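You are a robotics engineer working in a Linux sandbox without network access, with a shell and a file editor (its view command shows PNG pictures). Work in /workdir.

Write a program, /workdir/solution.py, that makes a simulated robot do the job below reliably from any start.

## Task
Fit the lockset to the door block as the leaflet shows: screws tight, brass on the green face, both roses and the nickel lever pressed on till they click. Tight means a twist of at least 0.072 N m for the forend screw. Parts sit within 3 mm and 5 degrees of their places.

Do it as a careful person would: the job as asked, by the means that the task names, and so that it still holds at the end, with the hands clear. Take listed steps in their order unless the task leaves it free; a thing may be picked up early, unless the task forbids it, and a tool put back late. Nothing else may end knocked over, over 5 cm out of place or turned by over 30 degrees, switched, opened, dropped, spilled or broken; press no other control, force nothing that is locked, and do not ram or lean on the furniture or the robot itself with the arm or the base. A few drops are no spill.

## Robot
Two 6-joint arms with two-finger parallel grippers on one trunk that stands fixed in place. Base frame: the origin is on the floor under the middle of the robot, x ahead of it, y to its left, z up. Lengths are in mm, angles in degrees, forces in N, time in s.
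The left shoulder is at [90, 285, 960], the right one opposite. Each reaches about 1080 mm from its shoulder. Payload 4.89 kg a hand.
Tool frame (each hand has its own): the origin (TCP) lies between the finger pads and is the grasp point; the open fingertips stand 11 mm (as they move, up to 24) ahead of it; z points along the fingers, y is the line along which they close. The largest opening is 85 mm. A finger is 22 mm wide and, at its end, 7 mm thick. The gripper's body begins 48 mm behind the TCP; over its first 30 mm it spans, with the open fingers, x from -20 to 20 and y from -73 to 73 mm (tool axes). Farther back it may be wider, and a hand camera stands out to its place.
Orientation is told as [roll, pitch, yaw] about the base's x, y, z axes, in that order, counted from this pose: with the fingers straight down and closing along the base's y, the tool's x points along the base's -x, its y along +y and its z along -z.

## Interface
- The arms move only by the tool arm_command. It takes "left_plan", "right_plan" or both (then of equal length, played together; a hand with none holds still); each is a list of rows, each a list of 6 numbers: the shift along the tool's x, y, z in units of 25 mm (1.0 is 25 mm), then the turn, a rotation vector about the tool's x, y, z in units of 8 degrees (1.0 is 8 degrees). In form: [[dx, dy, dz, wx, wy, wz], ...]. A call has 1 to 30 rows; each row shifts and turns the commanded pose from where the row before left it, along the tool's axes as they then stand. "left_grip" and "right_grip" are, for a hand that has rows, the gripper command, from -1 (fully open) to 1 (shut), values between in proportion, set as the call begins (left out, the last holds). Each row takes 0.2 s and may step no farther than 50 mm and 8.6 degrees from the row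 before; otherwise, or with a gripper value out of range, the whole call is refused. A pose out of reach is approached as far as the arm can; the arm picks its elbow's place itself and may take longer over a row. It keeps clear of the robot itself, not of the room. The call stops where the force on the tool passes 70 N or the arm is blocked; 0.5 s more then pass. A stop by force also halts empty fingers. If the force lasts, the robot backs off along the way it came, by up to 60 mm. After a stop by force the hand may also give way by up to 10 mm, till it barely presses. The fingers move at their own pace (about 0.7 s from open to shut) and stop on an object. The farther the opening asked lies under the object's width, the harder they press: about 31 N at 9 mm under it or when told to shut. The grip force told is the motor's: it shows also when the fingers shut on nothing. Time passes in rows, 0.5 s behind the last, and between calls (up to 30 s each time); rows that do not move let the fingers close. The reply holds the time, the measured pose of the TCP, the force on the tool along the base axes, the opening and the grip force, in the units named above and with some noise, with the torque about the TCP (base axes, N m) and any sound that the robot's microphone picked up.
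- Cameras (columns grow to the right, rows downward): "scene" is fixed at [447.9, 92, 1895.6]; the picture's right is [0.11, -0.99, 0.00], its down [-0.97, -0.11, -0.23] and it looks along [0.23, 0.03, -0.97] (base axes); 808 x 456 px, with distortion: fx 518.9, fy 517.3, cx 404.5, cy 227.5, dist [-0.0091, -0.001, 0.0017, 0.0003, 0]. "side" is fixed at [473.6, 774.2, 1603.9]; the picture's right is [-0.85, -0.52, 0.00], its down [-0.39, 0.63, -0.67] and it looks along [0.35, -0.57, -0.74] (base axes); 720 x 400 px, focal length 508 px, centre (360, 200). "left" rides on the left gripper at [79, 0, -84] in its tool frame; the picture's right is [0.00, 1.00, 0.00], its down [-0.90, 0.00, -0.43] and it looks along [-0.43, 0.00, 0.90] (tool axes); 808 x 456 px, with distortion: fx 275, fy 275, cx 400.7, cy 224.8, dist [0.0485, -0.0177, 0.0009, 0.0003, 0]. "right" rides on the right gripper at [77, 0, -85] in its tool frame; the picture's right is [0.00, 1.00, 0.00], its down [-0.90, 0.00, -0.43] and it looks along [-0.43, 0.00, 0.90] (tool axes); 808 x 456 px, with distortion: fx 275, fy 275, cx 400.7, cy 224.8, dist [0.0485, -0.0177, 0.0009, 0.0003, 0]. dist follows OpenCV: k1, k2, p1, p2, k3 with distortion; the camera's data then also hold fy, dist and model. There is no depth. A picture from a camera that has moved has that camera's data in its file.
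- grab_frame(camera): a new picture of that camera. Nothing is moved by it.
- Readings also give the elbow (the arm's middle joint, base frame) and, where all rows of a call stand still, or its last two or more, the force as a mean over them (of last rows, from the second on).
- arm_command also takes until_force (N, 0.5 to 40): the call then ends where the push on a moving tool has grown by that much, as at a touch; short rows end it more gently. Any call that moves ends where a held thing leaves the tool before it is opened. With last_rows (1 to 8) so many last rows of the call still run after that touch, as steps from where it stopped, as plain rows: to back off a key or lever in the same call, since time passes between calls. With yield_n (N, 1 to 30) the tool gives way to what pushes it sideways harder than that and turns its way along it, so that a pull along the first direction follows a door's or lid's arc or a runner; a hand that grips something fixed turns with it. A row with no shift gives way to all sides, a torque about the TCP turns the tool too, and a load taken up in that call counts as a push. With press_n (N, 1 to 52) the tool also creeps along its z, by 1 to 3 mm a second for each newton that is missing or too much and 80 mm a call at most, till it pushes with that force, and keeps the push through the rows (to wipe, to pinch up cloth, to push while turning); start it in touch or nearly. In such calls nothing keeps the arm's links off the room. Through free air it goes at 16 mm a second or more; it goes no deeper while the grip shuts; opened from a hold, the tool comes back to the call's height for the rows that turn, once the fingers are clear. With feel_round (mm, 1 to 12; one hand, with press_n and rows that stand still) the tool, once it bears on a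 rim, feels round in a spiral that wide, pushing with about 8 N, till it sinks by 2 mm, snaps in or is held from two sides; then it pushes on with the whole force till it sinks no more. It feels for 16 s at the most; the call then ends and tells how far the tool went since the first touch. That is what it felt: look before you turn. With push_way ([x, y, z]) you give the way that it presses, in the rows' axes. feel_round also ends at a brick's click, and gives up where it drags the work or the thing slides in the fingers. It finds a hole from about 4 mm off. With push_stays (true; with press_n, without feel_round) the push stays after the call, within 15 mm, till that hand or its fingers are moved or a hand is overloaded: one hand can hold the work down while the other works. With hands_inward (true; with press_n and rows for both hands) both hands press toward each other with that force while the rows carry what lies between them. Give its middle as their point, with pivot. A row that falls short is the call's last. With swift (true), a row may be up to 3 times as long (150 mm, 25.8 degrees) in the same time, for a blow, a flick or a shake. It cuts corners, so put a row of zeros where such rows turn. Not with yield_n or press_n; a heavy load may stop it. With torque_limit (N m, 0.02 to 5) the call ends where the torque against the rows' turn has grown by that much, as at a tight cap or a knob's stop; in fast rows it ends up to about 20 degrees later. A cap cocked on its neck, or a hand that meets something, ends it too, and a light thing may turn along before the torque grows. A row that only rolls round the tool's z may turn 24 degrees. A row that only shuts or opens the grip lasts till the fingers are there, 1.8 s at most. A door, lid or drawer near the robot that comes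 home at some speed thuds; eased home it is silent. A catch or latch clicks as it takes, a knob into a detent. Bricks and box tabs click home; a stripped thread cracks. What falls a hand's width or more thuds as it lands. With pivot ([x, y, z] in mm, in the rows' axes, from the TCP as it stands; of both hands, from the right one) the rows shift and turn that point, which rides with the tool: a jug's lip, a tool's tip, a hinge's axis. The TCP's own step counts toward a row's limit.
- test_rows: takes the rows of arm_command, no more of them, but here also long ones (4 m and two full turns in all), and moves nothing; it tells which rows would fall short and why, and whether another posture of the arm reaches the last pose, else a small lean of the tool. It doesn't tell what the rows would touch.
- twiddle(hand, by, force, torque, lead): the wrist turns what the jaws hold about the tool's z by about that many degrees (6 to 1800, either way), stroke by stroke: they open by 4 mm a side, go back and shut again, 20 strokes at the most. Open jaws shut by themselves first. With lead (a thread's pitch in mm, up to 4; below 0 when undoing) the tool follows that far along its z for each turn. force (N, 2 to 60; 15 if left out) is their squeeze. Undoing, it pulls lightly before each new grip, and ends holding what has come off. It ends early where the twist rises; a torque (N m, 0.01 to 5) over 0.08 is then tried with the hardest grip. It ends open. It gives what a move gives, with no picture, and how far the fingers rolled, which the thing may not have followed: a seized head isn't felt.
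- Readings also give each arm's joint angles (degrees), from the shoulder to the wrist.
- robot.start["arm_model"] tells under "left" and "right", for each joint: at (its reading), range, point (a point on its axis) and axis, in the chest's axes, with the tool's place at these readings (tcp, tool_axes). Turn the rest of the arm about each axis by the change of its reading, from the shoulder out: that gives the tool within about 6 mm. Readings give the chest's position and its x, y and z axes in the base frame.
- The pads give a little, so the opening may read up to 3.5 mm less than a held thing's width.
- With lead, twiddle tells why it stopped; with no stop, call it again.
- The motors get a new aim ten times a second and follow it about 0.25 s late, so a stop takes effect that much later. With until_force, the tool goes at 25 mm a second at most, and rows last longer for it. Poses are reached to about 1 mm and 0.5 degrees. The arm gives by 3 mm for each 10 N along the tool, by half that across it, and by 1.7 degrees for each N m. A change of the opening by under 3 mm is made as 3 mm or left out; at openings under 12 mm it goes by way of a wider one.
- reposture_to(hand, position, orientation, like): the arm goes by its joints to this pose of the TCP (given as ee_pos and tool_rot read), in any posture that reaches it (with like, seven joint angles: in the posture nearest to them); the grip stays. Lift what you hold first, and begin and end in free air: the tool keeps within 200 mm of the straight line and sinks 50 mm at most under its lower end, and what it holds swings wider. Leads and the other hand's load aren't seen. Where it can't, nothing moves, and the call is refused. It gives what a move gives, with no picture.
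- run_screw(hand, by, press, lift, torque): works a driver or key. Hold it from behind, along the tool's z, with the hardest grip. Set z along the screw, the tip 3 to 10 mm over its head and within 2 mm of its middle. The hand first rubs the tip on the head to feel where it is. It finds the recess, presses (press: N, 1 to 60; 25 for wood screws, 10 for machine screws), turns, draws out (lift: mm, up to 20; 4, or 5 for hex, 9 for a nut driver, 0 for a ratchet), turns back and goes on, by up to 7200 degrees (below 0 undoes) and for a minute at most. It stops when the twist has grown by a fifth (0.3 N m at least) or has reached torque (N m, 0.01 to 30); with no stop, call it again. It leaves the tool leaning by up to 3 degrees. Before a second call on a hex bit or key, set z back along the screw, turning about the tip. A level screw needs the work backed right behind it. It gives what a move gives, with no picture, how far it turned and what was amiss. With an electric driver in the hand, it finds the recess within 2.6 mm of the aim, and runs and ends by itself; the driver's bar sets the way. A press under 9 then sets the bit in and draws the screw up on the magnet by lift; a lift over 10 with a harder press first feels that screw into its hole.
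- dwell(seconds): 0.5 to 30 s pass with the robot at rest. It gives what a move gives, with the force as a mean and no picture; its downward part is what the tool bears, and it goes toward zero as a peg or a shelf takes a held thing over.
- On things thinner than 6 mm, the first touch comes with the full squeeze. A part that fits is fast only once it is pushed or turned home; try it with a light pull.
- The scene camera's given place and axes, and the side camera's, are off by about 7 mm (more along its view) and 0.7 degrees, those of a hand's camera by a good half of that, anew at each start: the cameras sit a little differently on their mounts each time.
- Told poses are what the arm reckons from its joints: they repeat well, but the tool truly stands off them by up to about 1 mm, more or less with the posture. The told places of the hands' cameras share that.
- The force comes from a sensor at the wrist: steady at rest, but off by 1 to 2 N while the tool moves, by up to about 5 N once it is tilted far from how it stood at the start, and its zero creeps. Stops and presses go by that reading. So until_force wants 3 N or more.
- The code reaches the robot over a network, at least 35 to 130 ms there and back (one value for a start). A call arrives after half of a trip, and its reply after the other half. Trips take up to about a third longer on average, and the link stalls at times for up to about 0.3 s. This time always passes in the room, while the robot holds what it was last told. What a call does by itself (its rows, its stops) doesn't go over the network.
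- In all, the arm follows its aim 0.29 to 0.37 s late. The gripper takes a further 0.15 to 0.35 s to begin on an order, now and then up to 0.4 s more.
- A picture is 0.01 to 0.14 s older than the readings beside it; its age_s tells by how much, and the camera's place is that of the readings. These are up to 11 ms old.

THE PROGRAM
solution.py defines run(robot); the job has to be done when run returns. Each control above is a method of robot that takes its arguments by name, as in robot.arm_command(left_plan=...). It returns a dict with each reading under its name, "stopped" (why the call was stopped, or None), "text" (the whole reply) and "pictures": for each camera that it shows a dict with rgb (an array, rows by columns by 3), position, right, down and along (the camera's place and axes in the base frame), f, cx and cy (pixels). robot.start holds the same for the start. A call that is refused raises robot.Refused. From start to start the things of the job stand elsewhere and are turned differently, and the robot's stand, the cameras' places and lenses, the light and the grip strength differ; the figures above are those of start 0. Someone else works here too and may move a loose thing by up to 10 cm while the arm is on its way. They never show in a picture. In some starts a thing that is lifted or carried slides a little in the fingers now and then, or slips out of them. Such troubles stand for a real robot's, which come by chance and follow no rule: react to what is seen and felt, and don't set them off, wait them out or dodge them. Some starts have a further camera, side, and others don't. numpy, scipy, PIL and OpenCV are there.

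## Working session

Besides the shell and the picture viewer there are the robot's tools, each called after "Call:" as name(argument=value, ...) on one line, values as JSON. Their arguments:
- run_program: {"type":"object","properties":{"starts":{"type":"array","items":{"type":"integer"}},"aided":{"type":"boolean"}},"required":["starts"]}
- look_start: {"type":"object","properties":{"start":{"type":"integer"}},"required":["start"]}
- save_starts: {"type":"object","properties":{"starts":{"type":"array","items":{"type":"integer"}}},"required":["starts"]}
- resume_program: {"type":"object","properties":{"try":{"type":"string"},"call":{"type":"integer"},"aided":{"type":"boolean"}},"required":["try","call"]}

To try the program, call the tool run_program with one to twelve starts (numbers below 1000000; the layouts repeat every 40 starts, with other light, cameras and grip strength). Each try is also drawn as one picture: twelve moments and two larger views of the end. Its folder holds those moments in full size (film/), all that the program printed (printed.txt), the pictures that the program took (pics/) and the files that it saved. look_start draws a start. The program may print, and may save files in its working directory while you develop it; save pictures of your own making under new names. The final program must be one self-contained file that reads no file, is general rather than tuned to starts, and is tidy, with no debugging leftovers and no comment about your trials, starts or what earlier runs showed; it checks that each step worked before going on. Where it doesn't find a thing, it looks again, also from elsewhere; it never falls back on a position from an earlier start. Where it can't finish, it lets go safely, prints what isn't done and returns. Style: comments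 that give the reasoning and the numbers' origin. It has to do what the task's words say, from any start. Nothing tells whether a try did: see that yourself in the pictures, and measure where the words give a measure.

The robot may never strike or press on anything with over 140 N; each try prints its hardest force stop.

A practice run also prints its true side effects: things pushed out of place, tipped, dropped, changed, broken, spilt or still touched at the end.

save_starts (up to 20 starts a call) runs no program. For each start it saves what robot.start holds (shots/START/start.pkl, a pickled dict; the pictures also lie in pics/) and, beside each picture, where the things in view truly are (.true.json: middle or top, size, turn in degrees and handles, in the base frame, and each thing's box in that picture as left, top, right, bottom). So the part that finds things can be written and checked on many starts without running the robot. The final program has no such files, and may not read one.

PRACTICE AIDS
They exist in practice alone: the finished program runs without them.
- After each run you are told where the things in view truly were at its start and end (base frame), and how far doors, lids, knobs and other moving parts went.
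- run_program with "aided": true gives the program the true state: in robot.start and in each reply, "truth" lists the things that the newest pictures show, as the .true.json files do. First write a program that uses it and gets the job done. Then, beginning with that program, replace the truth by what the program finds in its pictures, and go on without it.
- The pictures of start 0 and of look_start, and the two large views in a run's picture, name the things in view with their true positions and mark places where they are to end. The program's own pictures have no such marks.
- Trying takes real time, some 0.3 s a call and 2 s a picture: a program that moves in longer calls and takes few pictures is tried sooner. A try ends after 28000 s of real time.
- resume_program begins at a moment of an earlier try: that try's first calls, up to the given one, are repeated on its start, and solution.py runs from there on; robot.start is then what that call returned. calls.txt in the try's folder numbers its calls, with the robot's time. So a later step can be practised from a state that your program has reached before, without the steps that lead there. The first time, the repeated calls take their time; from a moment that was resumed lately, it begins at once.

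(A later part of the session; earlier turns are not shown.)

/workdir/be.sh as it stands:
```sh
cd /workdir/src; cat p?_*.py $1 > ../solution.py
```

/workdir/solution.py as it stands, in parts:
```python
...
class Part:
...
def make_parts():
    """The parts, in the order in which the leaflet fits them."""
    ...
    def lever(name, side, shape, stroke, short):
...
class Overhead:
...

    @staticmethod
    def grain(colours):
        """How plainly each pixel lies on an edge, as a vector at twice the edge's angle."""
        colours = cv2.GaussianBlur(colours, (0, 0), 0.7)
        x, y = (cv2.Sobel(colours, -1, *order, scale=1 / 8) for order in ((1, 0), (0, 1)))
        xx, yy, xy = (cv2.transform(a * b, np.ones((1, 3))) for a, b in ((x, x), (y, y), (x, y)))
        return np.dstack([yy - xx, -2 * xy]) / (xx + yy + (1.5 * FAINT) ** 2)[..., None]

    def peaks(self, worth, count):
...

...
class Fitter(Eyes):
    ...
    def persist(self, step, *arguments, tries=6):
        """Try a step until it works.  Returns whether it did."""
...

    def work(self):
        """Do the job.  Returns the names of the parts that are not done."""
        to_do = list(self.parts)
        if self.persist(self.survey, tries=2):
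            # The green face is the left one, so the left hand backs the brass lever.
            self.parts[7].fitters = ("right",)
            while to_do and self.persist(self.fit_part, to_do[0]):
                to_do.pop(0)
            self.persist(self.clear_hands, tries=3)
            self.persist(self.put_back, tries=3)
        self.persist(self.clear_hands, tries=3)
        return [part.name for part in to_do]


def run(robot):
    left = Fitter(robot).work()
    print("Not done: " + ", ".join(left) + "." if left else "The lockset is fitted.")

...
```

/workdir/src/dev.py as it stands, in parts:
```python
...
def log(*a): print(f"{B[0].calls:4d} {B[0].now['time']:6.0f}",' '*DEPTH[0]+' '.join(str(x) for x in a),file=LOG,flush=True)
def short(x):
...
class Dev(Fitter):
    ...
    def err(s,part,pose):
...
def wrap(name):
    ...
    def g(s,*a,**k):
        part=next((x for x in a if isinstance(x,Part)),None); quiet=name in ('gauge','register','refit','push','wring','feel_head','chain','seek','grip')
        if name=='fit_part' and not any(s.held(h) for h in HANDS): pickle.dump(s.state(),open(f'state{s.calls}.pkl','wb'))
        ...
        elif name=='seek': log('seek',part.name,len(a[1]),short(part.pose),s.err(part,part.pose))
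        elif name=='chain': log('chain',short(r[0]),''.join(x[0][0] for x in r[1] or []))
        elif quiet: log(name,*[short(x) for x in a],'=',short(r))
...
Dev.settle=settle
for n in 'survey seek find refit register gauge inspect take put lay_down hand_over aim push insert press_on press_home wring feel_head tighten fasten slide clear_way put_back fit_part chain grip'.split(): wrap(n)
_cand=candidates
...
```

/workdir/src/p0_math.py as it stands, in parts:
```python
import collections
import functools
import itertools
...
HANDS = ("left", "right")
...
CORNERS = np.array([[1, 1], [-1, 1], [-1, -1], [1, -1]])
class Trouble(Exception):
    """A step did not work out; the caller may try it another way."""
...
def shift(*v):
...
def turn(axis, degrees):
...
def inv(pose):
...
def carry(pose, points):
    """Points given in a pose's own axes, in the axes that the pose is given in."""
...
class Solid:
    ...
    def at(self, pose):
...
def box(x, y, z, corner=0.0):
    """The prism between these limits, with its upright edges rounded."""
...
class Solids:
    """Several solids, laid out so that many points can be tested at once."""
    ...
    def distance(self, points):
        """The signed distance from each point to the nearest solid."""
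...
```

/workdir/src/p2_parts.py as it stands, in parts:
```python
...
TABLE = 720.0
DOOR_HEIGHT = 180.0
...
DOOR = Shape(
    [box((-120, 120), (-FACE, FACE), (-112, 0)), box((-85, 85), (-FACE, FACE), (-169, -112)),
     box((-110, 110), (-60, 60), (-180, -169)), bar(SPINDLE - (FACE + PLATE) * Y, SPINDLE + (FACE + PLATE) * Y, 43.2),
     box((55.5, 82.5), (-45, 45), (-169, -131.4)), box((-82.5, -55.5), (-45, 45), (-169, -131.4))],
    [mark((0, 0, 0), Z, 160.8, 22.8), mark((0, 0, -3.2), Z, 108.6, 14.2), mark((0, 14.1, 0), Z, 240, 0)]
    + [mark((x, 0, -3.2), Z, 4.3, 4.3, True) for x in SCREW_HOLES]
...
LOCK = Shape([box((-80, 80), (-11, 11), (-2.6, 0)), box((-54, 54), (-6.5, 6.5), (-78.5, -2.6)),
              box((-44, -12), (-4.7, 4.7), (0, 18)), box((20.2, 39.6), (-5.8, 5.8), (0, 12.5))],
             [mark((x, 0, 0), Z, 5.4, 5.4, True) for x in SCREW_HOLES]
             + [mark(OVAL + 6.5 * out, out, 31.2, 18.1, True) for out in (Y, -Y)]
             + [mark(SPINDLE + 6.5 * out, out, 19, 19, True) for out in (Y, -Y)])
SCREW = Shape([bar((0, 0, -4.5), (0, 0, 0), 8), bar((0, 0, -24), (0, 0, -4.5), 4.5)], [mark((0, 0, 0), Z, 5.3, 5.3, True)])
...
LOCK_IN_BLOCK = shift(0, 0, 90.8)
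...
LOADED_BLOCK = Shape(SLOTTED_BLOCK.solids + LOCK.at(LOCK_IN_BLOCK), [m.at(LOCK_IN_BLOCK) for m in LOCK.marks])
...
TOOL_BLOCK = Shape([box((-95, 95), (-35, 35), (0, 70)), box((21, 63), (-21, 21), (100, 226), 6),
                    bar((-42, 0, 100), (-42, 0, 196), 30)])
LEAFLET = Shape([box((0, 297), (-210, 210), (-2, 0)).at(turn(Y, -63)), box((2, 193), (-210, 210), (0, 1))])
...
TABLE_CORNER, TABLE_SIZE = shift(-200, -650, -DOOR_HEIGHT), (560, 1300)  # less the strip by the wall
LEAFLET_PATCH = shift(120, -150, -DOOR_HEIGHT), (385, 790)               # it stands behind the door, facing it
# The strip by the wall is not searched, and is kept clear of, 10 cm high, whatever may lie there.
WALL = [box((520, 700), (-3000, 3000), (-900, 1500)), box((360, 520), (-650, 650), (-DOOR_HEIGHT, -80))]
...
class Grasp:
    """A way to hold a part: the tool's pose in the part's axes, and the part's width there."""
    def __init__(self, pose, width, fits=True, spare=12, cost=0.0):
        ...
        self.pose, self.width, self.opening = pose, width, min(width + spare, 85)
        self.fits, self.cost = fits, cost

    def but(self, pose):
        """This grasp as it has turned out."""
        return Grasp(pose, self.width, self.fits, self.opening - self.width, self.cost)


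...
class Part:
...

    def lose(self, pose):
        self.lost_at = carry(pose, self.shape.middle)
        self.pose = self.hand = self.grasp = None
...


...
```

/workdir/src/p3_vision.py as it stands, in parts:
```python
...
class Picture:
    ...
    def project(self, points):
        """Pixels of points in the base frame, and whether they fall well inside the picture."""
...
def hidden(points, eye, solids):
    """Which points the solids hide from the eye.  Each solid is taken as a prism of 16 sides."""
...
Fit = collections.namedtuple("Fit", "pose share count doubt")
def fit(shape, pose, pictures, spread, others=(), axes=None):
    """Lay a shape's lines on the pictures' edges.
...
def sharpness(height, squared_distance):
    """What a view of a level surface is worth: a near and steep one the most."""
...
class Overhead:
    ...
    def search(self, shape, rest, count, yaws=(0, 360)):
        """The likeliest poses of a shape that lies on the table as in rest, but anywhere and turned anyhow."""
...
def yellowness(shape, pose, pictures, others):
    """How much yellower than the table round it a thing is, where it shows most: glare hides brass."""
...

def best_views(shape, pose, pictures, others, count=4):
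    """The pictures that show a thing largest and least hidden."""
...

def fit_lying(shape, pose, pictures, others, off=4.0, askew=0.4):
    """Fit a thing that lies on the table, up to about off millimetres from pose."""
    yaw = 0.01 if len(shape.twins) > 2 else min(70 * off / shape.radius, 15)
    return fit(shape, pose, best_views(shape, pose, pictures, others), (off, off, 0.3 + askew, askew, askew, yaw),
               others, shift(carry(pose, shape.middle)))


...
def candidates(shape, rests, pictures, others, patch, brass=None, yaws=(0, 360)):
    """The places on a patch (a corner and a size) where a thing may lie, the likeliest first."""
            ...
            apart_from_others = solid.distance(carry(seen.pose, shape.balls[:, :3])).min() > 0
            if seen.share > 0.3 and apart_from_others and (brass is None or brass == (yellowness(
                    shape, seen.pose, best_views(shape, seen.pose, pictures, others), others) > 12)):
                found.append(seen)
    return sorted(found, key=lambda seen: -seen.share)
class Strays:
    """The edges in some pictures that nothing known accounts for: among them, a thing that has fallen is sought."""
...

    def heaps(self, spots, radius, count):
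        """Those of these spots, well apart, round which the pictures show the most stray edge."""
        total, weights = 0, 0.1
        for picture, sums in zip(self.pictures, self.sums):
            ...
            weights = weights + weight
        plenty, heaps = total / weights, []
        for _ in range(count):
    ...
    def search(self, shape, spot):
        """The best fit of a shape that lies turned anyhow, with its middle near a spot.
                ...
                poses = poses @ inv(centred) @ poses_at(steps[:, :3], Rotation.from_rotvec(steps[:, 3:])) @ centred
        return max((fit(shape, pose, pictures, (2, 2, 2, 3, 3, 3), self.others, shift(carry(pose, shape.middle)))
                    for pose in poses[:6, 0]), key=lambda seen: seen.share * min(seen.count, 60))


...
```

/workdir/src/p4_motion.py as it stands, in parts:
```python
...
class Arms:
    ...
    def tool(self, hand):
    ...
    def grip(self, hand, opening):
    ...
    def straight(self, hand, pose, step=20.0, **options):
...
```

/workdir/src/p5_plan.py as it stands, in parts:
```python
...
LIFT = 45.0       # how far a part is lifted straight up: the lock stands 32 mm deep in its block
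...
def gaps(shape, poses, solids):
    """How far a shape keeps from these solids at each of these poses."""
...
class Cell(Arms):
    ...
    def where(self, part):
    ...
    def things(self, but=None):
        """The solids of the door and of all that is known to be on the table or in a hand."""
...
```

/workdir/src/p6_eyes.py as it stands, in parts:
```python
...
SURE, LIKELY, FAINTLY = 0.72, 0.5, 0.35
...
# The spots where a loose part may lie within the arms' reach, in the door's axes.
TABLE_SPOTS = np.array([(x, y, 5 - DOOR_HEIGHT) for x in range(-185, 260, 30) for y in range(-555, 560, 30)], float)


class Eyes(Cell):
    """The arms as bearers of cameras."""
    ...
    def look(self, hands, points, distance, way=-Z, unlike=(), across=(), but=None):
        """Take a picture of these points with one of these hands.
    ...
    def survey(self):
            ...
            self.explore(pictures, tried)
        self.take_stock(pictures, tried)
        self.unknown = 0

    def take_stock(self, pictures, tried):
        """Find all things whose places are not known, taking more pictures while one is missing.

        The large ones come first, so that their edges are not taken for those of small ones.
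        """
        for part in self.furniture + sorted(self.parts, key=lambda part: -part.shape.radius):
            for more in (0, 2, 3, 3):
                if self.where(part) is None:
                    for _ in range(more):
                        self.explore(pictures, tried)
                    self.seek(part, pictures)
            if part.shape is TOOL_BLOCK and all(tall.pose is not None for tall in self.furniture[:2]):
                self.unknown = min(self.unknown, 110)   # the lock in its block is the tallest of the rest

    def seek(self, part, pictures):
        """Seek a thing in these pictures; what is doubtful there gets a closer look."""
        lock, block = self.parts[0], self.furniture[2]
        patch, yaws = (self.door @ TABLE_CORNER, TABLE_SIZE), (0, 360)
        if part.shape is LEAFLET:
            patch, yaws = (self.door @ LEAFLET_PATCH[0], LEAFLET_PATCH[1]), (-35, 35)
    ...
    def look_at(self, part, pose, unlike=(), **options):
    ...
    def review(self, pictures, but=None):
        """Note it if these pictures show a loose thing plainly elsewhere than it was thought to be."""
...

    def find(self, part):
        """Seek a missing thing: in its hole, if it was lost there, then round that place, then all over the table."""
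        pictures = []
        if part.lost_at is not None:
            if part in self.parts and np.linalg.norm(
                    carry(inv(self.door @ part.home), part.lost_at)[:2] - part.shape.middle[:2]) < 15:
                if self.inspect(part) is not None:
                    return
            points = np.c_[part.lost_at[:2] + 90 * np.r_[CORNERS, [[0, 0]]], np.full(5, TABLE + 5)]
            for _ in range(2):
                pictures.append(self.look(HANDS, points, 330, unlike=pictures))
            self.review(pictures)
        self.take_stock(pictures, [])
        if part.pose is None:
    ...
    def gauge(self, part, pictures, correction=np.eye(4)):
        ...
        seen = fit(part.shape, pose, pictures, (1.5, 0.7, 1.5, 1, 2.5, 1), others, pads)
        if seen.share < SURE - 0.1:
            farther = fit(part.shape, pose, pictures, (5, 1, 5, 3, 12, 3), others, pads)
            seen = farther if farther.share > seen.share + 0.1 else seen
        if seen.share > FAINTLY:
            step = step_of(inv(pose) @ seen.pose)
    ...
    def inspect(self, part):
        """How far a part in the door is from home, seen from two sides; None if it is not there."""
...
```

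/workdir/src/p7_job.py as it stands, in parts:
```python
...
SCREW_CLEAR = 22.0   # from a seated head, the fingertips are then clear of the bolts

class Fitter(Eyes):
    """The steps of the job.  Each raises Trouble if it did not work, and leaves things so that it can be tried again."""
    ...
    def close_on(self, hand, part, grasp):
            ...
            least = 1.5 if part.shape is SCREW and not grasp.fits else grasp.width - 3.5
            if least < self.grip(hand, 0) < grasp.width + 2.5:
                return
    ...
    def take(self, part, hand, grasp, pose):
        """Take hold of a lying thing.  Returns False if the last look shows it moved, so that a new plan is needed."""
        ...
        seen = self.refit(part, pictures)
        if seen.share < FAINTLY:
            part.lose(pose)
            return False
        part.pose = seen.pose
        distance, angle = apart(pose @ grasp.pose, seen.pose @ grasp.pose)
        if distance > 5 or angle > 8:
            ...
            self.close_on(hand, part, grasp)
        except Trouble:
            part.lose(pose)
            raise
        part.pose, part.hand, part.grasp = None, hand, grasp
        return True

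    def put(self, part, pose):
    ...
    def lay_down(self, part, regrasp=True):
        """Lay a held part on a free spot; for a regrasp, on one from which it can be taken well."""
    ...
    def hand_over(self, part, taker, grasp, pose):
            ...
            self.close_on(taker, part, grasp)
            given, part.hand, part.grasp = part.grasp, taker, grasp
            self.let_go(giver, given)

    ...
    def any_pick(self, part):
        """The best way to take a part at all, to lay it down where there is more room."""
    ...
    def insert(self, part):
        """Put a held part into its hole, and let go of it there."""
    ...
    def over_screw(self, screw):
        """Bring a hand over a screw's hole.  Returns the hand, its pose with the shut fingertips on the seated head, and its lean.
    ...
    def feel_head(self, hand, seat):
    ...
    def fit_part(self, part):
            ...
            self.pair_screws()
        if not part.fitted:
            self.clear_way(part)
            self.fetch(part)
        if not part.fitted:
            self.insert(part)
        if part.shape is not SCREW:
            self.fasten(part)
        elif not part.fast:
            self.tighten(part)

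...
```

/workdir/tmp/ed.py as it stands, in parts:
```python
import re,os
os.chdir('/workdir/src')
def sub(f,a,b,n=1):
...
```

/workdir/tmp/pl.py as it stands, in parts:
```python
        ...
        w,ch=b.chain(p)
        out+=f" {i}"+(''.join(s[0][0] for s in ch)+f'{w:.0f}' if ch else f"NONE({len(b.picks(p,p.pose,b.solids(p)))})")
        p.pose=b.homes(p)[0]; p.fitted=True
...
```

```bash
cd /workdir; cat > tmp/e5.py <<'E'
from ed import *
sub(P2,'''# The strip by the wall is not searched''','''FLOOR = box((-1000, -197), (-1500, 1500), (-182, -180))                  # the speckled floor shows through here
# The strip by the wall is not searched''')
sub(P3,'''def fit_lying(shape, pose, pictures, others, off=4.0, askew=0.4):
    """Fit a thing that lies on the table, up to about off millimetres from pose."""
    yaw = 0.01 if len(shape.twins) > 2 else min(70 * off / shape.radius, 15)
    return fit(shape, pose, best_views(shape, pose, pictures, others), (off, off, 0.3 + askew, askew, askew, yaw),
               others, shift(carry(pose, shape.middle)))
''','''def fit_lying(shape, pose, pictures, others, off=4.0):
    """Fit a thing that lies on the table, up to about off millimetres from pose."""
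    yaw = 0.01 if len(shape.twins) > 2 and abs(pose[2, 2]) > 0.99 else min(70 * off / shape.radius, 15)
    return fit(shape, pose, best_views(shape, pose, pictures, others), (off, off, 0.7, 0.4, 0.4, yaw),
               others, shift(carry(pose, shape.middle)))


def fit_free(shape, pose, pictures, others):
    """Fit a thing that may lean anyhow, a few millimetres and degrees from pose."""
    return fit(shape, pose, pictures, [2.5] * 3 + [min(150 / shape.radius, 6)] * 3, others, shift(carry(pose, shape.middle)))
''')
sub(P3,'''        return max((fit(shape, pose, pictures, (2, 2, 2, 3, 3, 3), self.others, shift(carry(pose, shape.middle)))
                    for pose in poses[:6, 0]), key=lambda seen: seen.share * min(seen.count, 60))
''','''        return max((fit_free(shape, pose, pictures, self.others) for pose in poses[:6, 0]),
                   key=lambda seen: seen.share * min(seen.count, 60))
''')
sub(P3,'''    def heaps(self, spots, radius, count):
        """Those of these spots, well apart, round which the pictures show the most stray edge."""
''','''    def heaps(self, spots, odds, radius, count):
        """Those of these spots, well apart, round which the pictures show the most stray edge, weighed by odds."""
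''')
sub(P3,"plenty, heaps = total / weights, []","plenty, heaps = odds * total / weights, []")
sub(P3,'''def best_views(''','''def of_colour(brass, shape, pose, pictures, others):
    """Whether a thing is brass, or is not, as it should be.  Nickel comes to 7 at the most, brass to 18 at the least."""
    return brass is None or brass == (yellowness(shape, pose, best_views(shape, pose, pictures, others), others) > 12)


def best_views(''')
sub(P3,'''            if seen.share > 0.3 and apart_from_others and (brass is None or brass == (yellowness(
                    shape, seen.pose, best_views(shape, seen.pose, pictures, others), others) > 12)):
''','''            if seen.share > 0.3 and apart_from_others and of_colour(brass, shape, seen.pose, pictures, others):
''')

body(P6,'explore','''
    def explore(self, pictures, tried, near=None):
        """Look at the spot of the table that these pictures show worst, and that is not among tried.

        Spots near the given place come first, or else those near the door.
        """
        spots, others = carry(self.door, TABLE_SPOTS), self.things()
        far = np.abs(TABLE_SPOTS[:, 1]) / 2000 if near is None else np.linalg.norm((spots - near)[:, :2], axis=1) / 500
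        shown = np.where(Solids(others).distance(spots) < 12, np.inf, far)
        for picture in pictures:
            eye = picture.pose[:3, 3]
            seen = picture.project(spots)[1] & ~hidden(spots, eye, others + picture.robot_solids)
            shown += seen * sharpness(eye[2] - TABLE, ((spots - eye) ** 2).sum(1)) * (1 - 0.8 * picture.glare)
        for spot in tried:
            shown += 0.7 * (np.linalg.norm(spots - spot, axis=1) < 120)
        tried.append(spots[shown.argmin()])
        around = (np.linalg.norm(spots - tried[-1], axis=1) < 130) & (shown < shown.min() + 0.4)
        pictures.append(self.look(HANDS, spots[around], 400))
''')
body(P6,'take_stock','''
    def take_stock(self, pictures, tried):
        """Find all things whose places are not known, taking more pictures while one is missing.

        The large ones come first, so that their edges are not taken for those of small ones.
        """
        for part in self.furniture + sorted(self.parts, key=lambda part: -part.shape.radius):
            doubtful = []
            for more, least in ((0, SURE), (2, SURE - 0.08), (3, LIKELY + 0.05), (3, LIKELY)):
                if self.where(part) is None:
                    for _ in range(more):
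                        self.explore(pictures, tried, part.lost_at)
                    self.seek(part, pictures, doubtful)
                    best = max(doubtful, key=part.credit, default=None)
                    if part.pose is None and best and part.credit(best) > (LIKELY if part.lost_at is None else least):
                        part.pose = best.pose
            if part.shape is TOOL_BLOCK and all(tall.pose is not None for tall in self.furniture[:2]):
                self.unknown = min(self.unknown, 110)   # the lock in its block is the tallest of the rest
''')
body(P6,'seek','''
    def seek(self, part, pictures, doubtful):
        """Seek a thing in these pictures, and look closer at what may be it.  What stays in doubt is added to doubtful."""
        lock, block = self.parts[0], self.furniture[2]
        patch, yaws = (self.door @ TABLE_CORNER, TABLE_SIZE), (0, 360)
        if part.shape is LEAFLET:
            patch, yaws = (self.door @ LEAFLET_PATCH[0], LEAFLET_PATCH[1]), (-35, 35)
        if part in (lock, block) and self.where(lock) is None:
            for seen in candidates(LOADED_BLOCK, block.rests, pictures, self.things(but=block), patch)[:1]:
                if seen.share > SURE:
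                    block.pose, lock.pose = seen.pose, seen.pose @ LOCK_IN_BLOCK
                    return
        others, fallen = self.things(), part in self.parts and part.lost_at is not None
        found = candidates(part.shape, part.rests, pictures, others, patch, part.brass, yaws)[:3]
        if fallen:
            # With its freedom to lean, a fit gains some 0.04 even where the thing lies flat.
            found += [seen._replace(share=seen.share - 0.04) for seen in self.strays(part, pictures)]
        looks = 0
        for seen in sorted(found, key=part.credit, reverse=True):
            if looks == 3 or any(part.same(seen.pose, other.pose) and other.share > seen.share - 0.1 for other in doubtful):
                continue
            if part in self.parts and (fallen or seen.share < SURE):
                close, looks = [], looks + 1
                for _ in range(2):
                    with contextlib.suppress(NoWay):
                        close.append(self.look_at(part, seen.pose, close))
                pictures += close
                seen = self.remeasure(part, seen.pose, close)
            if part.credit(seen) > SURE:
                part.pose = seen.pose
                return
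            doubtful.append(seen)

    def strays(self, part, pictures, spots=FALL_SPOTS, count=8):
        """The fits of a fallen part, which may lean on the door or a block, to edges that nothing else accounts for."""
        plain, busy = [(DOOR, self.door)], [FLOOR.at(self.door)]
        for other in self.parts + self.furniture:
            if other is not part and self.where(other) is not None:
                if other in self.furniture[2:] or (other.fitted and other.shape is LOCK):
                    plain.append((other.shape, other.pose))
                else:
                    busy += other.shape.at(self.where(other))
        strays, spots = Strays(pictures, plain, busy), carry(self.door, spots)
        gap = Solids(strays.others).distance(spots)
        spots = spots[(gap > 1) & (np.minimum(gap, spots[:, 2] - TABLE) < 5 + 0.3 * part.shape.radius)]
        odds = np.exp(-np.linalg.norm((spots - part.lost_at)[:, :2], axis=1) / 1000)
        fits = [strays.search(part.shape, spot) for spot in strays.heaps(spots, odds, 0.7 * part.shape.radius, count)]
        return [seen for seen in fits if seen.share > FAINTLY and gaps(part.shape, seen.pose[None], strays.others)[0] > -4
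                and of_colour(part.brass, part.shape, seen.pose, pictures, strays.others)]

    def remeasure(self, part, pose, pictures):
        """Fit a part in close pictures: lying flat, unless it has fallen and fits plainly better otherwise."""
        if not pictures:
            return Fit(pose, 0.0, 0, None)
        others, middle = self.things(but=part), carry(pose, part.shape.middle)
        if part.lost_at is None:
            return fit_lying(part.shape, pose, pictures, others)
        reach = 30 + part.shape.radius
        fits = candidates(part.shape, part.rests, pictures, others, (shift(*middle[:2] - reach, TABLE), (2 * reach,) * 2), part.brass)
        free = [fit_free(part.shape, pose, pictures, others)] + self.strays(part, pictures, carry(inv(self.door), middle[None]), 1)
        return max(fits + [seen._replace(share=seen.share - 0.04) for seen in free], key=lambda seen: seen.share)
''')
body(P6,'find','''
    def find(self, part):
        """Seek a missing thing: round the place where it was lost, then all over the table."""
        pictures = []
        if part.lost_at is not None:
            points = np.c_[part.lost_at[:2] + 90 * np.r_[CORNERS, [[0, 0]]], np.full(5, TABLE + 5)]
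            for _ in range(3):
                pictures.append(self.look(HANDS, points, 330, unlike=pictures))
            self.review(pictures)
        self.take_stock(pictures, [])
        if part.pose is None:
            raise Trouble(f"the {part.name} is nowhere to be seen")
''')
sub(P6,'''class Eyes(Cell):''','''# The spots where a fallen one's middle may be: on the table, the clamp's foot, the two blocks or the door.
FALL_SPOTS = np.array([(x, y, z - DOOR_HEIGHT) for x in range(-194, 300, 8) for y in range(-600, 600, 8)
                       for z in (5, 16, 24, 48, 185)], float)


class Eyes(Cell):''')
sub(P6,"for y in range(-555, 560, 30)], float)\n\n\n","for y in range(-555, 560, 30)], float)\n")
sub(P6,'''        if seen.share < SURE - 0.1:
            farther = fit(part.shape, pose, pictures, (5, 1, 5, 3, 12, 3), others, pads)
            seen = farther if farther.share > seen.share + 0.1 else seen
''','''        for swing in (0, 25, -25, 50, -50, 75, -75):
            if seen.share < (LIKELY if swing else SURE - 0.1):
                farther = fit(part.shape, pads @ turn(Y, swing) @ inv(pads) @ pose, pictures, (5, 1, 5, 3, 12, 3), others, pads)
                seen = farther if farther.share > max(seen.share + 0.1, LIKELY * bool(swing)) else seen
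''')
sub(P2,'''    def lose(self, pose):
''','''    def same(self, a, b):
        """Whether it would lie at about the same place at these two poses."""
        return np.linalg.norm(carry(a, self.shape.middle) - carry(b, self.shape.middle)) < 0.3 * self.shape.radius + 4

    def credit(self, seen):
        """How far a fit is to be believed: less where the fingers have come up empty before."""
        return seen.share - 0.08 * sum(self.same(seen.pose, miss) for miss in self.misses)

    def lose(self, pose):
''')
sub(P0,"import functools","import contextlib\nimport functools")

# job
sub(P7,'''            if least < self.grip(hand, 0) < grasp.width + 2.5:''','''            if least < self.grip(hand, 0) < grasp.width + 3:''')
sub(P7,'''        except Trouble:
            part.lose(pose)
            raise
        part.pose, part.hand, part.grasp = None, hand, grasp
''','''        except Trouble:
            part.misses.append(pose)
            part.lose(pose)
            raise
        part.pose, part.hand, part.grasp, part.misses = None, hand, grasp.but(grasp.pose), []
''')
sub(P7,'''        if seen.share < FAINTLY:
            part.lose(pose)
            return False
''','''        if seen.share < FAINTLY:
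            part.misses.append(pose)
            part.lose(pose)
            return False
''')
sub(P7,"given, part.hand, part.grasp = part.grasp, taker, grasp\n","given, part.hand, part.grasp = part.grasp, taker, grasp.but(grasp.pose)\n")
body(P7,'fetch','''
    def stayed(self, part):
        """Whether a part that was lost at its hole has stayed in it."""
        if part.lost_at is None or np.linalg.norm(
                carry(inv(self.door @ part.home), part.lost_at)[:2] - part.shape.middle[:2]) > 15:
            return False
        if part.shape is not SCREW:
            return self.inspect(part) is not None
        hand, seat, _ = self.over_screw(part)
        out = self.feel_head(hand, seat)
        self.straight(hand, seat @ shift(0, 0, -SCREW_CLEAR))
        if out > 7:   # one that lies across the hole comes to 5 mm
            part.pose, part.fitted = self.door @ part.home @ shift(0, 0, out), True
        return part.fitted

    def fetch(self, part):
        """Get a part into a hand, so held that it can be put home."""
        for _ in range(12):
            if self.where(part) is None and not self.stayed(part):
                self.find(part)
            if part.fitted:
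                return
            chain = self.chain(part)[1]
            if not part.hand:
                step = chain[0] if chain else self.any_pick(part)
                with trying(step[1]):
                    taken = self.take(part, *step)
                if taken:
                    self.straight(part.hand, shift(0, 0, LIFT) @ self.tool(part.hand), 12)
            elif not chain:
                self.lay_down(part)
            elif len(chain) > 1:
                with trying(chain[1][1]):
                    self.hand_over(part, *chain[1])
            else:
                return
        raise Trouble(f"the {part.name} could not be taken in a way that lets it be fitted")
''')
sub(P7,'''class Fitter(Eyes):''','''@contextlib.contextmanager
def trying(grasp):
    """A grasp that leads to trouble becomes less likely to be chosen again."""
    try:
        yield
    except Trouble:
        grasp.cost += 3
        raise


class Fitter(Eyes):''')
sub(P7,'''        if not part.fitted:
            self.insert(part)
''','''        if not part.fitted:
            try:
                self.insert(part)
            except Trouble:
                if part.hand:   # after a second failure in one hold, it is taken anew
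                    part.grasp.cost += 50
                    part.grasp.fits = part.grasp.cost < 100
                raise
''')
E
cd tmp; python e5.py; cd ..; grep -n "cost" src/p5_plan.py | head -20
```

```text
213:        # Each handover is a chance to drop the part, and costs about half of all the ease there is.
227:            return ease - 10 * (len(steps) - 1) - sum(grasp.cost for _, grasp in steps)
277:        best = (ease - [2 * grasp.cost for grasp in grasps]).argmax()
280:    def shove(self, part, goals, cost):
285:        free = [k for k in np.argsort(cost)[:600] if gaps(part.shape, line(part.pose, goals[k], 5), things).min() > least]
292:                worth = np.where(ease > 0, np.minimum(ease, 14) - grasp.cost - cost[free], -np.inf)
```

```bash
cd /workdir; cat > tmp/e6.py <<'E'
from ed import *
sub(P0,"import contextlib\n","import contextlib\nimport copy\n")
sub(P2,'''        self.fits, self.cost = fits, cost
''','''        self.fits, self.cost, self.failed = fits, cost, False
''')
sub(P2,'''        return Grasp(pose, self.width, self.fits, self.opening - self.width, self.cost)
''','''        grasp = copy.copy(self)
        grasp.pose = pose
        return grasp
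''')
sub(P7,'''                    part.grasp.cost += 50
                    part.grasp.fits = part.grasp.cost < 100
''','''                    part.grasp.fits, part.grasp.failed = not part.grasp.failed, True
''')
body(P6,'strays','''
    def strays(self, part, pictures):
        """The edges in these pictures that nothing but this part accounts for."""
        plain, busy = [(DOOR, self.door)], [FLOOR.at(self.door)]
        for other in self.parts + self.furniture:
            if other is not part and self.where(other) is not None:
                if other in self.furniture[2:] or (other.fitted and other.shape is LOCK):
                    plain.append((other.shape, other.pose))
                else:
                    busy += other.shape.at(self.where(other))
        return Strays(pictures, plain, busy)

    def leaning(self, part, strays, spots):
        """The fits near these spots of a part that has fallen, and may lean on the door or a block."""
        fits = [strays.search(part.shape, spot) for spot in spots]
        # With its freedom to lean, a fit gains some 0.04 even where the thing lies flat.
        return [seen._replace(share=seen.share - 0.04) for seen in fits
                if seen.share > FAINTLY and gaps(part.shape, seen.pose[None], strays.others)[0] > -4
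                and of_colour(part.brass, part.shape, seen.pose, strays.pictures, strays.others)]
''')
sub(P6,'''            # With its freedom to lean, a fit gains some 0.04 even where the thing lies flat.
            found += [seen._replace(share=seen.share - 0.04) for seen in self.strays(part, pictures)]
''','''            strays, spots = self.strays(part, pictures), carry(self.door, FALL_SPOTS)
            gap = Solids(strays.others).distance(spots)
            spots = spots[(gap > 1) & (np.minimum(gap, spots[:, 2] - TABLE) < 5 + 0.3 * part.shape.radius)]
            odds = np.exp(-np.linalg.norm((spots - part.lost_at)[:, :2], axis=1) / 1000)
            found += self.leaning(part, strays, strays.heaps(spots, odds, 0.7 * part.shape.radius, 8))
''')
body(P6,'remeasure','''
    def remeasure(self, part, pose, pictures):
        """The best fit of a part near this pose in close pictures."""
        others, middle, reach = self.things(but=part), carry(pose, part.shape.middle), 20 + part.shape.radius
        fits = [Fit(pose, 0.0, 0, None)]
        if pictures:
            fits += [fit_lying(part.shape, pose, pictures, others)] + candidates(
                part.shape, part.rests, pictures, others, (shift(*middle[:2] - reach, TABLE), (2 * reach,) * 2), part.brass)
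        if pictures and part.lost_at is not None:
            fits += self.leaning(part, self.strays(part, pictures), [middle])
        return max(fits, key=lambda seen: seen.share)
''')
# the stray search also tries a given start
sub('dev.py',"""'survey seek find refit""","""'survey seek remeasure stayed find refit""")
sub('dev.py',"quiet=name in ('gauge',","quiet=name in ('remeasure','stayed','gauge',")
sub('dev.py',"""        elif name=='chain':""","""        elif name=='remeasure': log('remeasure',short(a[1]),short(a[2]),short(r),'tilt',short(np.degrees(np.arccos(np.clip(r.pose[2,2],-1,1)))),s.err(part,r.pose))
        elif name=='chain':""")
E
cd tmp; python e6.py; cd ..; sed -n '/def remeasure/,/def look_at/p' src/p6_eyes.py; cat src/e_d.py
```

```text
    def remeasure(self, part, pose, pictures):
        """The best fit of a part near this pose in close pictures."""
        others, middle, reach = self.things(but=part), carry(pose, part.shape.middle), 20 + part.shape.radius
        fits = [Fit(pose, 0.0, 0, None)]
        if pictures:
            fits += [fit_lying(part.shape, pose, pictures, others)] + candidates(
                part.shape, part.rests, pictures, others, (shift(*middle[:2] - reach, TABLE), (2 * reach,) * 2), part.brass)
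        if pictures and part.lost_at is not None:
            fits += self.leaning(part, self.strays(part, pictures), [middle])
        return max(fits, key=lambda seen: seen.share)

    def look_at(self, part, pose, unlike=(), **options):

def run(robot):
    b=Dev(robot); out=[]; rng=np.random.default_rng(int(b.now['left_ee_pos'][0]*10))
    try:
        b.survey()
        order=[0,6,7,4,3,5,1,2]
        for i in order:
            p=b.parts[i]
            try:
                for _ in range(3):
                    ch=b.chain(p)[1]
                    if b.take(p,*(ch[0] if ch else b.any_pick(p))): break
                h=p.hand; b.straight(h,shift(0,0,LIFT)@b.tool(h),12)
                # a drop point over the edge of something
                things=[b.furniture[2],b.furniture[3]]
                for _ in range(40):
                    k=rng.integers(4)
                    if k<2: c=carry(things[k].pose,(rng.uniform(-75,75),rng.choice([-1,1])*rng.uniform(20,45),0))
                    else: c=carry(b.door,(rng.uniform(-130,110),rng.choice([-1,1])*rng.uniform(0,85),0))
                    W=b.where(p); m=carry(W,p.shape.middle); c[2]=rng.uniform(800,980)
                    T=shift(c)@turn(Z,rng.uniform(-40,40))@turn(rng.normal(size=3),rng.uniform(0,35))@shift(-m)@b.tool(h)
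                    try: b.move(h,T); break
                    except NoWay: pass
                g=p.grasp; at=b.where(p); p.lose(at); b.grip(h,min(g.opening+10,85)); b.call('dwell',seconds=2); b.straight(h,b.tool(h)@shift(0,0,-40))
            except Trouble as e: print(e)
            if p.lost_at is None or p.pose is not None or p.hand: continue
            b.unknown=100; pics=[]
            pts=np.c_[p.lost_at[:2]+90*np.r_[CORNERS,[[0,0]]],np.full(5,TABLE+5)]
            for _ in range(3): pics.append(b.look(HANDS,pts,330,unlike=pics))
            b.unknown=0
            n='forend screw' if p.shape is SCREW else p.name
            T=[t for t in b.call('grab_frame',camera='scene')['truth']+[u for L in b.truths.values() for u in L[:1]]]
            ts=[t for t in T if t['name']==n]
            if p.shape is SCREW:
                o=b.parts[3-i]; 
                if o.pose is not None: ts=[t for t in ts if np.linalg.norm(carry(o.pose,CEN[n])-t['centre'])>8]
            t=ts[0] if ts else None
            out.append(dict(i=i,lost=p.lost_at,pics=[x.n for x in pics],truth=t,all=T,state=b.state()))
            print(p.name,p.lost_at,t and (t['centre'],t['tilt']))
            if t:
                f=candidates(p.shape,p.rests,pics,b.things(),(shift(t['centre'][0]-110,t['centre'][1]-110,TABLE),(220,220)))
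                if f and f[0].share>0.6 and np.linalg.norm(carry(f[0].pose,CEN[n])-t['centre'])<4: p.pose=f[0].pose; out[-1]['flat']=True
                else:
                    r=p.shape.radius*.7; q=Part('x',Shape([box((-r,r),(-r,r),(0,t['foot_top_z'][1]-720))]),None,[np.eye(4)]); q.pose=shift(*t['centre'][:2],720); b.furniture.append(q)
    except Exception: print(traceback.format_exc())
    b.dump(); pickle.dump(out,open('drops.pkl','wb'))
```

```bash
cd /workdir; cat > tmp/e7.py <<'E'
from ed import *
body(P6,'leaning','''
    @staticmethod
    def leaning(part, strays, fits):
        """Those of these free fits that can be of a fallen part.  With the freedom to lean, any fit gains some 0.04."""
        return [seen._replace(share=seen.share - 0.04) for seen in fits
                if seen.share > FAINTLY and gaps(part.shape, seen.pose[None], strays.others)[0] > -4
                and of_colour(part.brass, part.shape, seen.pose, strays.pictures, strays.others)]
''')
sub(P6,'''            found += self.leaning(part, strays, strays.heaps(spots, odds, 0.7 * part.shape.radius, 8))
''','''            found += self.leaning(part, strays, [strays.search(part.shape, spot)
                                                 for spot in strays.heaps(spots, odds, 0.7 * part.shape.radius, 8)])
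''')
body(P6,'remeasure','''
    def remeasure(self, part, pose, pictures):
        """The best fit of a part near this pose in close pictures."""
        if not pictures:
            return Fit(pose, 0.0, 0, None)
        others, middle, reach = self.things(but=part), carry(pose, part.shape.middle), 20 + part.shape.radius
        patch = shift(*middle[:2] - reach, TABLE), (2 * reach, 2 * reach)
        fits = candidates(part.shape, part.rests, pictures, others, patch, part.brass)
        if part.lost_at is None:
            fits.append(fit_lying(part.shape, pose, pictures, others))
        else:
            strays = self.strays(part, pictures)
            fits += self.leaning(part, strays, [strays.search(part.shape, middle), fit_free(part.shape, pose, pictures, others)])
        return max(fits, key=lambda seen: seen.share, default=Fit(pose, 0.0, 0, None))
''')
body(P7,'work','''
    def work(self):
        """Do the job.  Returns the names of the parts that are not done."""
        to_do = list(self.parts)
        if self.persist(self.survey, tries=2):
            # The green face is the left one, so the left hand backs the brass lever.
            self.parts[7].fitters = ("right",)
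            while to_do and self.persist(self.fit_part, to_do[0], tries=12):
                to_do.pop(0)
            self.persist(self.clear_hands, tries=3)
            self.persist(self.put_back, tries=3)
            # Nothing but friction holds the cylinder, and the hands have been at work close by it.
            if not to_do and not self.persist(self.fit_part, self.parts[4]):
                to_do.append(self.parts[4])
        self.persist(self.clear_hands, tries=3)
        return [part.name for part in to_do]
''')
E
cd tmp; python e7.py; cd ..; sh be.sh dev.py; python -c "
import time; t=time.time(); exec(open('/workdir/solution.py').read().split('# ---- DEV')[0]); P=make_parts(); print([(p.name,len(p.grasps),len(p.nips)) for p in P],time.time()-t)"; sed -i 's/b.picks(p,p.pose,/b.picks(p,p.grasps,p.pose,/' tmp/pl.py
```

```text
[('mortise lock', 22, 58), ('far forend screw', 411, 0), ('near forend screw', 411, 0), ('nickel rose', 12, 10), ('thumbturn cylinder', 42, 360), ('brass rose', 12, 10), ('brass lever', 99, 608), ('nickel lever', 108, 640)] 1.3538031578063965
```

Call:
run_program(starts=[4,14,3,12], aided=true)

```text
start 4: the program ran to its end; ended at 6930 s after 2541 calls; force stops 0; side effects: none; picture: runs/044_start4/film.png
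truly, at the start (base frame, mm): mortise lock middle [866.0, 225.0, 780.0], turned -91.0 degrees; brass lever middle [731.0, 344.0, 729.0], turned 1.0 degrees; thumbturn cylinder middle [769.0, -13.0, 757.0], turned -140.0 degrees; forend screw middle [621.0, 19.0, 723.0], turned -110.0 degrees; forend screw middle [678.0, 180.0, 723.0], turned -161.0 degrees; brass rose middle [889.0, 355.0, 725.0], turned -175.0 degrees; nickel rose middle [601.0, -161.0, 725.0], turned 112.0 degrees; nickel lever middle [771.0, -196.0, 729.0], turned -113.0 degrees
truly, at the end (base frame, mm): mortise lock middle [770.0, 80.0, 869.0], turned -90.0 degrees; brass lever middle [731.0, 344.0, 729.0], turned 1.0 degrees; thumbturn cylinder middle [769.0, -13.0, 757.0], turned -140.0 degrees; forend screw middle [838.0, 80.0, 892.0], turned 61.0 degrees; forend screw middle [702.0, 80.0, 892.0], turned 129.0 degrees; brass rose middle [889.0, 355.0, 725.0], turned -175.0 degrees; nickel rose middle [601.0, -161.0, 725.0], turned 112.0 degrees; nickel lever middle [771.0, -196.0, 729.0], turned -113.0 degrees
truly, parts that move: way bar (green end pushed in: it drives in; red: o slides from -5 (shut) to 5 (open) mm: 5 at the start, 5 to 5 on the way, 5 at the end; electric cross screwdriver shaft turns from 0 (shut) to 360 (open) degrees: -0 at the start, -0 to -0 on the way, -0 at the end
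Trouble: the far forend screw does not get tight.
Trouble: the far forend screw does not get tight.
Trouble: the far forend screw does not get tight.
Trouble: the far forend screw does not get tight.
Trouble: the near forend screw does not get tight.
Trouble: the near forend screw does not get tight.
Trouble: the near forend screw does not get tight.
Trouble: the near forend screw does not get tight.
Trouble: the near forend screw does not get tight.
Trouble: the near forend screw does not get tight.
Trouble: the near forend screw does not get tight.
Trouble: the near forend screw does not get tight.
Trouble: the near forend screw does not get tight.
Trouble: the near forend screw does not get tight.
Trouble: the near forend screw does not get tight.
Trouble: the near forend screw does not get tight.
LEFT ['near forend screw', 'nickel rose', 'thumbturn cylinder', 'brass rose', 'brass lever', 'nickel lever'] time 6929.8 calls 2540 pics 51 cpu 42
OFF ['nickel roseE[199.  214.4 118.8]', 'thumbturn cylinderE[-26.   80.5  86.8]', 'brass roseE[ -88.9 -247.4  118.8]', 'brass leverE[  69.1 -246.9   69.3]', 'nickel leverE[ 29.  216.7  69.3]'] grip 39.6

start 14: the program ran to its end; ended at 3800 s after 1356 calls; force stops 0; side effects: none; picture: runs/044_start14/film.png
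truly, at the start (base frame, mm): mortise lock middle [858.0, 157.0, 780.0], turned -91.0 degrees; brass lever middle [722.0, 288.0, 729.0], turned 10.0 degrees; thumbturn cylinder middle [625.0, 78.0, 757.0], turned -40.0 degrees; forend screw middle [774.0, 54.0, 723.0], turned 18.0 degrees; forend screw middle [748.0, -128.0, 723.0], turned -147.0 degrees; brass rose middle [849.0, 268.0, 725.0], turned 118.0 degrees; nickel rose middle [725.0, 162.0, 725.0], turned -165.0 degrees; nickel lever middle [755.0, -414.0, 729.0], turned -81.0 degrees; electric cross screwdriver middle [865.0, -323.0, 879.0], turned -77.0 degrees; drilled block middle [680.0, -200.0, 729.0], turned -90.0 degrees; way bar (green end pushed in: it drives in; red: o middle [860.0, -324.0, 828.0], slid to 5.0 (shut -5.0, open 5.0); cross screwdriver middle [884.0, -405.0, 821.0], turned -77.0 degrees; electric cross screwdriver shaft middle [865.0, -323.0, 775.0], turned to -0.0 degrees (shut 0.0, open 360.0)
truly, at the end (base frame, mm): mortise lock middle [770.0, -20.0, 869.0], turned -90.0 degrees; brass lever middle [800.0, -3.0, 797.0], turned -120.0 degrees; thumbturn cylinder middle [742.0, -33.0, 842.0], turned 90.0 degrees; forend screw middle [838.0, -20.0, 892.0], turned -142.0 degrees; forend screw middle [702.0, -20.0, 892.0], turned 164.0 degrees; brass rose middle [800.0, 7.0, 843.0], turned 0.0 degrees; nickel rose middle [800.0, -47.0, 843.0], turned 180.0 degrees; nickel lever middle [801.0, -81.0, 797.0], turned -1.0 degrees
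truly, parts that move: way bar (green end pushed in: it drives in; red: o slides from -5 (shut) to 5 (open) mm: 5 at the start, 5 to 5 on the way, 5 at the end; electric cross screwdriver shaft turns from 0 (shut) to 360 (open) degrees: -0 at the start, -0 to -0 on the way, -0 at the end
Trouble: the far forend screw does not get tight.
Trouble: the far forend screw does not get tight.
Trouble: the far forend screw does not get tight.
Trouble: the far forend screw does not get tight.
Trouble: the far forend screw does not get tight.
Trouble: the near forend screw does not get tight.
Trouble: the near forend screw does not get tight.
LEFT [] time 3800.0 calls 1355 pics 82 cpu 47
OFF [] grip 38.3

start 3: the program ran to its end; ended at 1116 s after 355 calls; force stops 0; side effects: none; picture: runs/044_start3/film.png
truly, at the start (base frame, mm): mortise lock middle [798.0, 259.0, 780.0], turned -79.0 degrees; brass lever middle [632.0, 318.0, 729.0], turned -9.0 degrees; thumbturn cylinder middle [764.0, -264.0, 757.0], turned -57.0 degrees; forend screw middle [770.0, -77.0, 723.0], turned -139.0 degrees; forend screw middle [883.0, -86.0, 723.0], turned -48.0 degrees; brass rose middle [804.0, 383.0, 725.0], turned 177.0 degrees; nickel rose middle [817.0, 119.0, 725.0], turned -117.0 degrees; nickel lever middle [580.0, -350.0, 729.0], turned -105.0 degrees; drilled block middle [630.0, -150.0, 729.0], turned -90.0 degrees
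truly, at the end (base frame, mm): mortise lock middle [720.0, 30.0, 869.0], turned -90.0 degrees; brass lever middle [750.0, 47.0, 797.0], turned -115.0 degrees; thumbturn cylinder middle [693.0, 17.0, 842.0], turned 90.0 degrees; forend screw middle [652.0, 30.0, 892.0], turned 43.0 degrees; forend screw middle [788.0, 30.0, 892.0], turned -145.0 degrees; brass rose middle [750.0, 57.0, 843.0], turned 180.0 degrees; nickel rose middle [750.0, 3.0, 843.0], turned 0.0 degrees; nickel lever middle [751.0, -31.0, 797.0], turned -1.0 degrees
truly, parts that move: way bar (green end pushed in: it drives in; red: o slides from -5 (shut) to 5 (open) mm: 5 at the start, 5 to 5 on the way, 5 at the end; electric cross screwdriver shaft turns from 0 (shut) to 360 (open) degrees: -0 at the start, -0 to -0 on the way, -0 at the end
LEFT [] time 1116.2 calls 354 pics 67 cpu 38
OFF [] grip 36.6

start 12: the program ran to its end; ended at 1250 s after 398 calls; force stops 0; side effects: none; picture: runs/044_start12/film.png
truly, at the start (base frame, mm): mortise lock middle [802.0, 162.0, 780.0], turned -79.0 degrees; brass lever middle [647.0, 235.0, 729.0], turned -3.0 degrees; thumbturn cylinder middle [559.0, -254.0, 757.0], turned 145.0 degrees; forend screw middle [797.0, -211.0, 723.0], turned -109.0 degrees; forend screw middle [800.0, -372.0, 723.0], turned 106.0 degrees; brass rose middle [830.0, 298.0, 725.0], turned 73.0 degrees; nickel rose middle [761.0, -87.0, 725.0], turned -45.0 degrees; nickel lever middle [647.0, -372.0, 729.0], turned -115.0 degrees; cross screwdriver middle [948.0, -301.0, 821.0], turned -90.0 degrees; electric cross screwdriver middle [946.0, -218.0, 879.0], turned -90.0 degrees
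truly, at the end (base frame, mm): mortise lock middle [720.0, 30.0, 869.0], turned -90.0 degrees; brass lever middle [750.0, 47.0, 797.0], turned -109.0 degrees; thumbturn cylinder middle [693.0, 17.0, 842.0], turned -90.0 degrees; forend screw middle [652.0, 30.0, 892.0], turned 170.0 degrees; forend screw middle [788.0, 30.0, 892.0], turned -133.0 degrees; brass rose middle [750.0, 57.0, 843.0], turned -180.0 degrees; nickel rose middle [750.0, 3.0, 843.0], turned 180.0 degrees; nickel lever middle [750.0, -31.0, 797.0], turned -1.0 degrees
truly, parts that move: way bar (green end pushed in: it drives in; red: o slides from -5 (shut) to 5 (open) mm: 5 at the start, 5 to 5 on the way, 5 at the end; electric cross screwdriver shaft turns from 0 (shut) to 360 (open) degrees: -0 at the start, -0 to -0 on the way, -0 at the end
LEFT [] time 1249.8 calls 397 pics 78 cpu 45
OFF [] grip 32.7
```

```bash
cd /workdir; grep -n -m1 "> tighten" runs/044_start4/log.txt; W=210 ./lg 044_start4 45 150 | cut -c1-200 | head -70
```

```text
105: 110    278  > tighten far forend screw
 47 124 remeasure [781.3 -253.9 730.9] [pic18r pic19r] Fit([814.1 -165. 730.2] 0.72 n249) tilt 90.0 E[-0.1 -0.1 0.6]
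 47 124 seek nickel lever 20 None 
 47 124 seek thumbturn cylinder 20 [769. -12.7 766.8] E[0. 0.3 0.8]
 47 124 seek nickel rose 20 [601.2 -160.1 720.9] E[0.3 0.9 0.9]
 47 124 seek brass rose 20 [888.6 355.2 721.4] E[-0.5 0.3 1.4]
 47 124 seek far screw 20 [686.7 171.7 725.6] E[0.4 0.2 1.2]
 47 124 seek near screw 20 [612.6 28.3 725.7] E[-0. 0.8 1.4]
 47 124 > fit_part mortise lock
 47 124 chain 22.0 l
 47 124 > take mortise lock left G(w10 z[0.0, 0.0, -1.0] f1) [866.9 225.7 810.8]
 50 142 refit slotted block c0 [pic20l] Fit([828.1 226.2 719.9] 0.60 n88) E[-37.9 1.2 -0.1]
 50 142 refit thumbturn cylinder c1 [pic20l] Fit([769. -12.7 766.8] 0.00 n0) E[0. 0.3 0.8]
 50 142 refit brass rose c2 [pic20l] Fit([888.6 354.9 721.1] 0.89 n72) E[-0.4 -0.1 1.1]
 50 142 refit brass lever c3 [pic20l] Fit([685.6 361.1 729.5] 0.95 n44) E[0.2 2.1 0.5]
 50 142 refit mortise lock c4 [pic20l] Fit([867.2 225.4 810. ] 0.82 n243) E[1.3 0.4 -0.3]
 54 148 chain 22.0 l
 54 148 > insert mortise lock
 58 156 gauge c7 [pic21r pic22l] 0.77 n728 step [-1.6 -0.1 -1. 0.3 4.6 -0.1] rel [-2.1 0.5 91.9 0.4 4.3 -0.3] E[-0.3 1.3 0.9]
 63 167 gauge c10 [pic23r pic24l] 0.77 n723 step [0.3 0.7 -0.1 0. 0.1 0.3] rel [0.1 0.7 92.8 -0.3 0.2 0.3] E[0. 1.1 0.7]
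 69 183 * l [745. 80.1 925.7] F [0.8, 0.4, -2.5] T -0.02 op 9.9 TOUCH
 69 183 push mortise lock [769.9 80.8 900.3] 8 = 0.6
 70 184 push mortise lock [769.9 80.8 900.3] 14 = 0.6
 77 202 inspect c13 0.3 0.81 n330 E[0.1 0.6 1.3] [[770.0, 80.0, 869.0]]
 77 202 > fit_part far screw
 77 202 chain 16.2 r
 77 202 chain -inf 
 77 202 chain -inf 
 77 202 chain 19.9 l
 77 202 chain -inf 
 77 202 > take far screw left G(w9 z[-0.9, 0.0, 0.43] f0) [612.6 28.3 725.7]
 80 216 refit near screw c14 [pic27l] Fit([687.4 170.2 725.5] 0.83 n11) E[1.3 -1. 1.2]
 80 216 refit far screw c15 [pic27l] Fit([612.4 27.5 725.4] 0.78 n34) E[-0.3 -0.1 1.1]
 83 222 * l [623.4 16.5 746.4] F [1.3, 1.7, 1.0] T 0.16 op 14.5 TOUCH
 86 226 chain -inf 
 86 226 > lay_down far screw
 86 226 chain 15.3 l
 86 226 chain 15.3 l
 86 226 chain 15.3 l
 86 226 chain 15.3 l
 86 226 chain 15.3 l
 86 226 chain 15.3 l
 86 226 chain 15.3 l
 86 226 chain 15.3 l
 86 226 chain 15.3 l
 86 226 chain 15.3 l
 86 226 chain 15.3 l
 86 226 chain 15.3 l
 88 238 > put far screw [892.8 497.1 725.7]
 89 240 * l [878.3 501.3 747.5] F [-1.9, -1.1, 0.9] T 0.11 op 4.0 TOUCH
 91 243 chain 15.3 l
 91 243 > take far screw left G(w9 z[-0.97, 0.0, -0.24] f1) [892.6 496.7 725.7]
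 93 246 refit brass rose c16 [pic28l] Fit([887.9 354.6 720.9] 0.93 n104) E[-1. -0.4 0.9]
 93 246 refit brass lever c17 [pic28l] Fit([682. 358.9 729.5] 0.91 n82) E[-3.3 -0. 0.5]
 93 246 refit far screw c18 [pic28l] Fit([894.2 496.6 725.6] 0.77 n40) E[-1.2 0.3 1.2]
 98 254 chain 15.3 l
 98 254 > insert far screw
 102 263 gauge c21 [pic29r pic30l] 0.75 n76 step [1.9 0.6 1.2 -0.1 1.5 -0.1] rel [1.7 0.5 36.1 -0.2 1.7 0.1] E[-0.1 0.4 0.4]
 108 276 push far screw [837. 81.1 904. ] 4 = 9.7
 110 278 > tighten far screw
 116 290 * l [837.9 80.3 932.6] F [0.5, -0.1, 0.8] T 0.0 op 0.0 TOUCH
 116 290 feel_head left [838.4 80.4 928.1] = 4.5
 120 356 * l [838.2 80.3 927.9] F [0.0, -0.4, 0.2] T -0.01 op 14.5 fingers rolled: 900.0 | strokes: 7
 124 362 * l [838.6 80.6 930.6] F [0.4, 0.0, 0.4] T 0.0 op 0.0 TOUCH
 124 362 feel_head left [838.4 80.4 928.1] = 2.6
 127 426 * l [837.5 80.3 925.5] F [0.0, -0.5, 0.1] T -0.01 op 14.5 fingers rolled: 900.0 | strokes: 7
 131 432 * l [837.8 80.5 928.7] F [0.3, 0.1, 0.6] T 0.01 op 0.0 TOUCH
 131 432 feel_head left [838.4 80.4 928.1] = 0.6
 142 448 * l [838.3 80.4 928.4] F [-0.1, 0.3, 0.6] T 0.01 op 0.0 TOUCH
 142 448 feel_head left [838.4 80.4 928.1] = 0.3
 143 450 * l [837.9 80.3 927.9] F [-7.1, 3.2, 48.6] T 0.02 op 0.0 
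```

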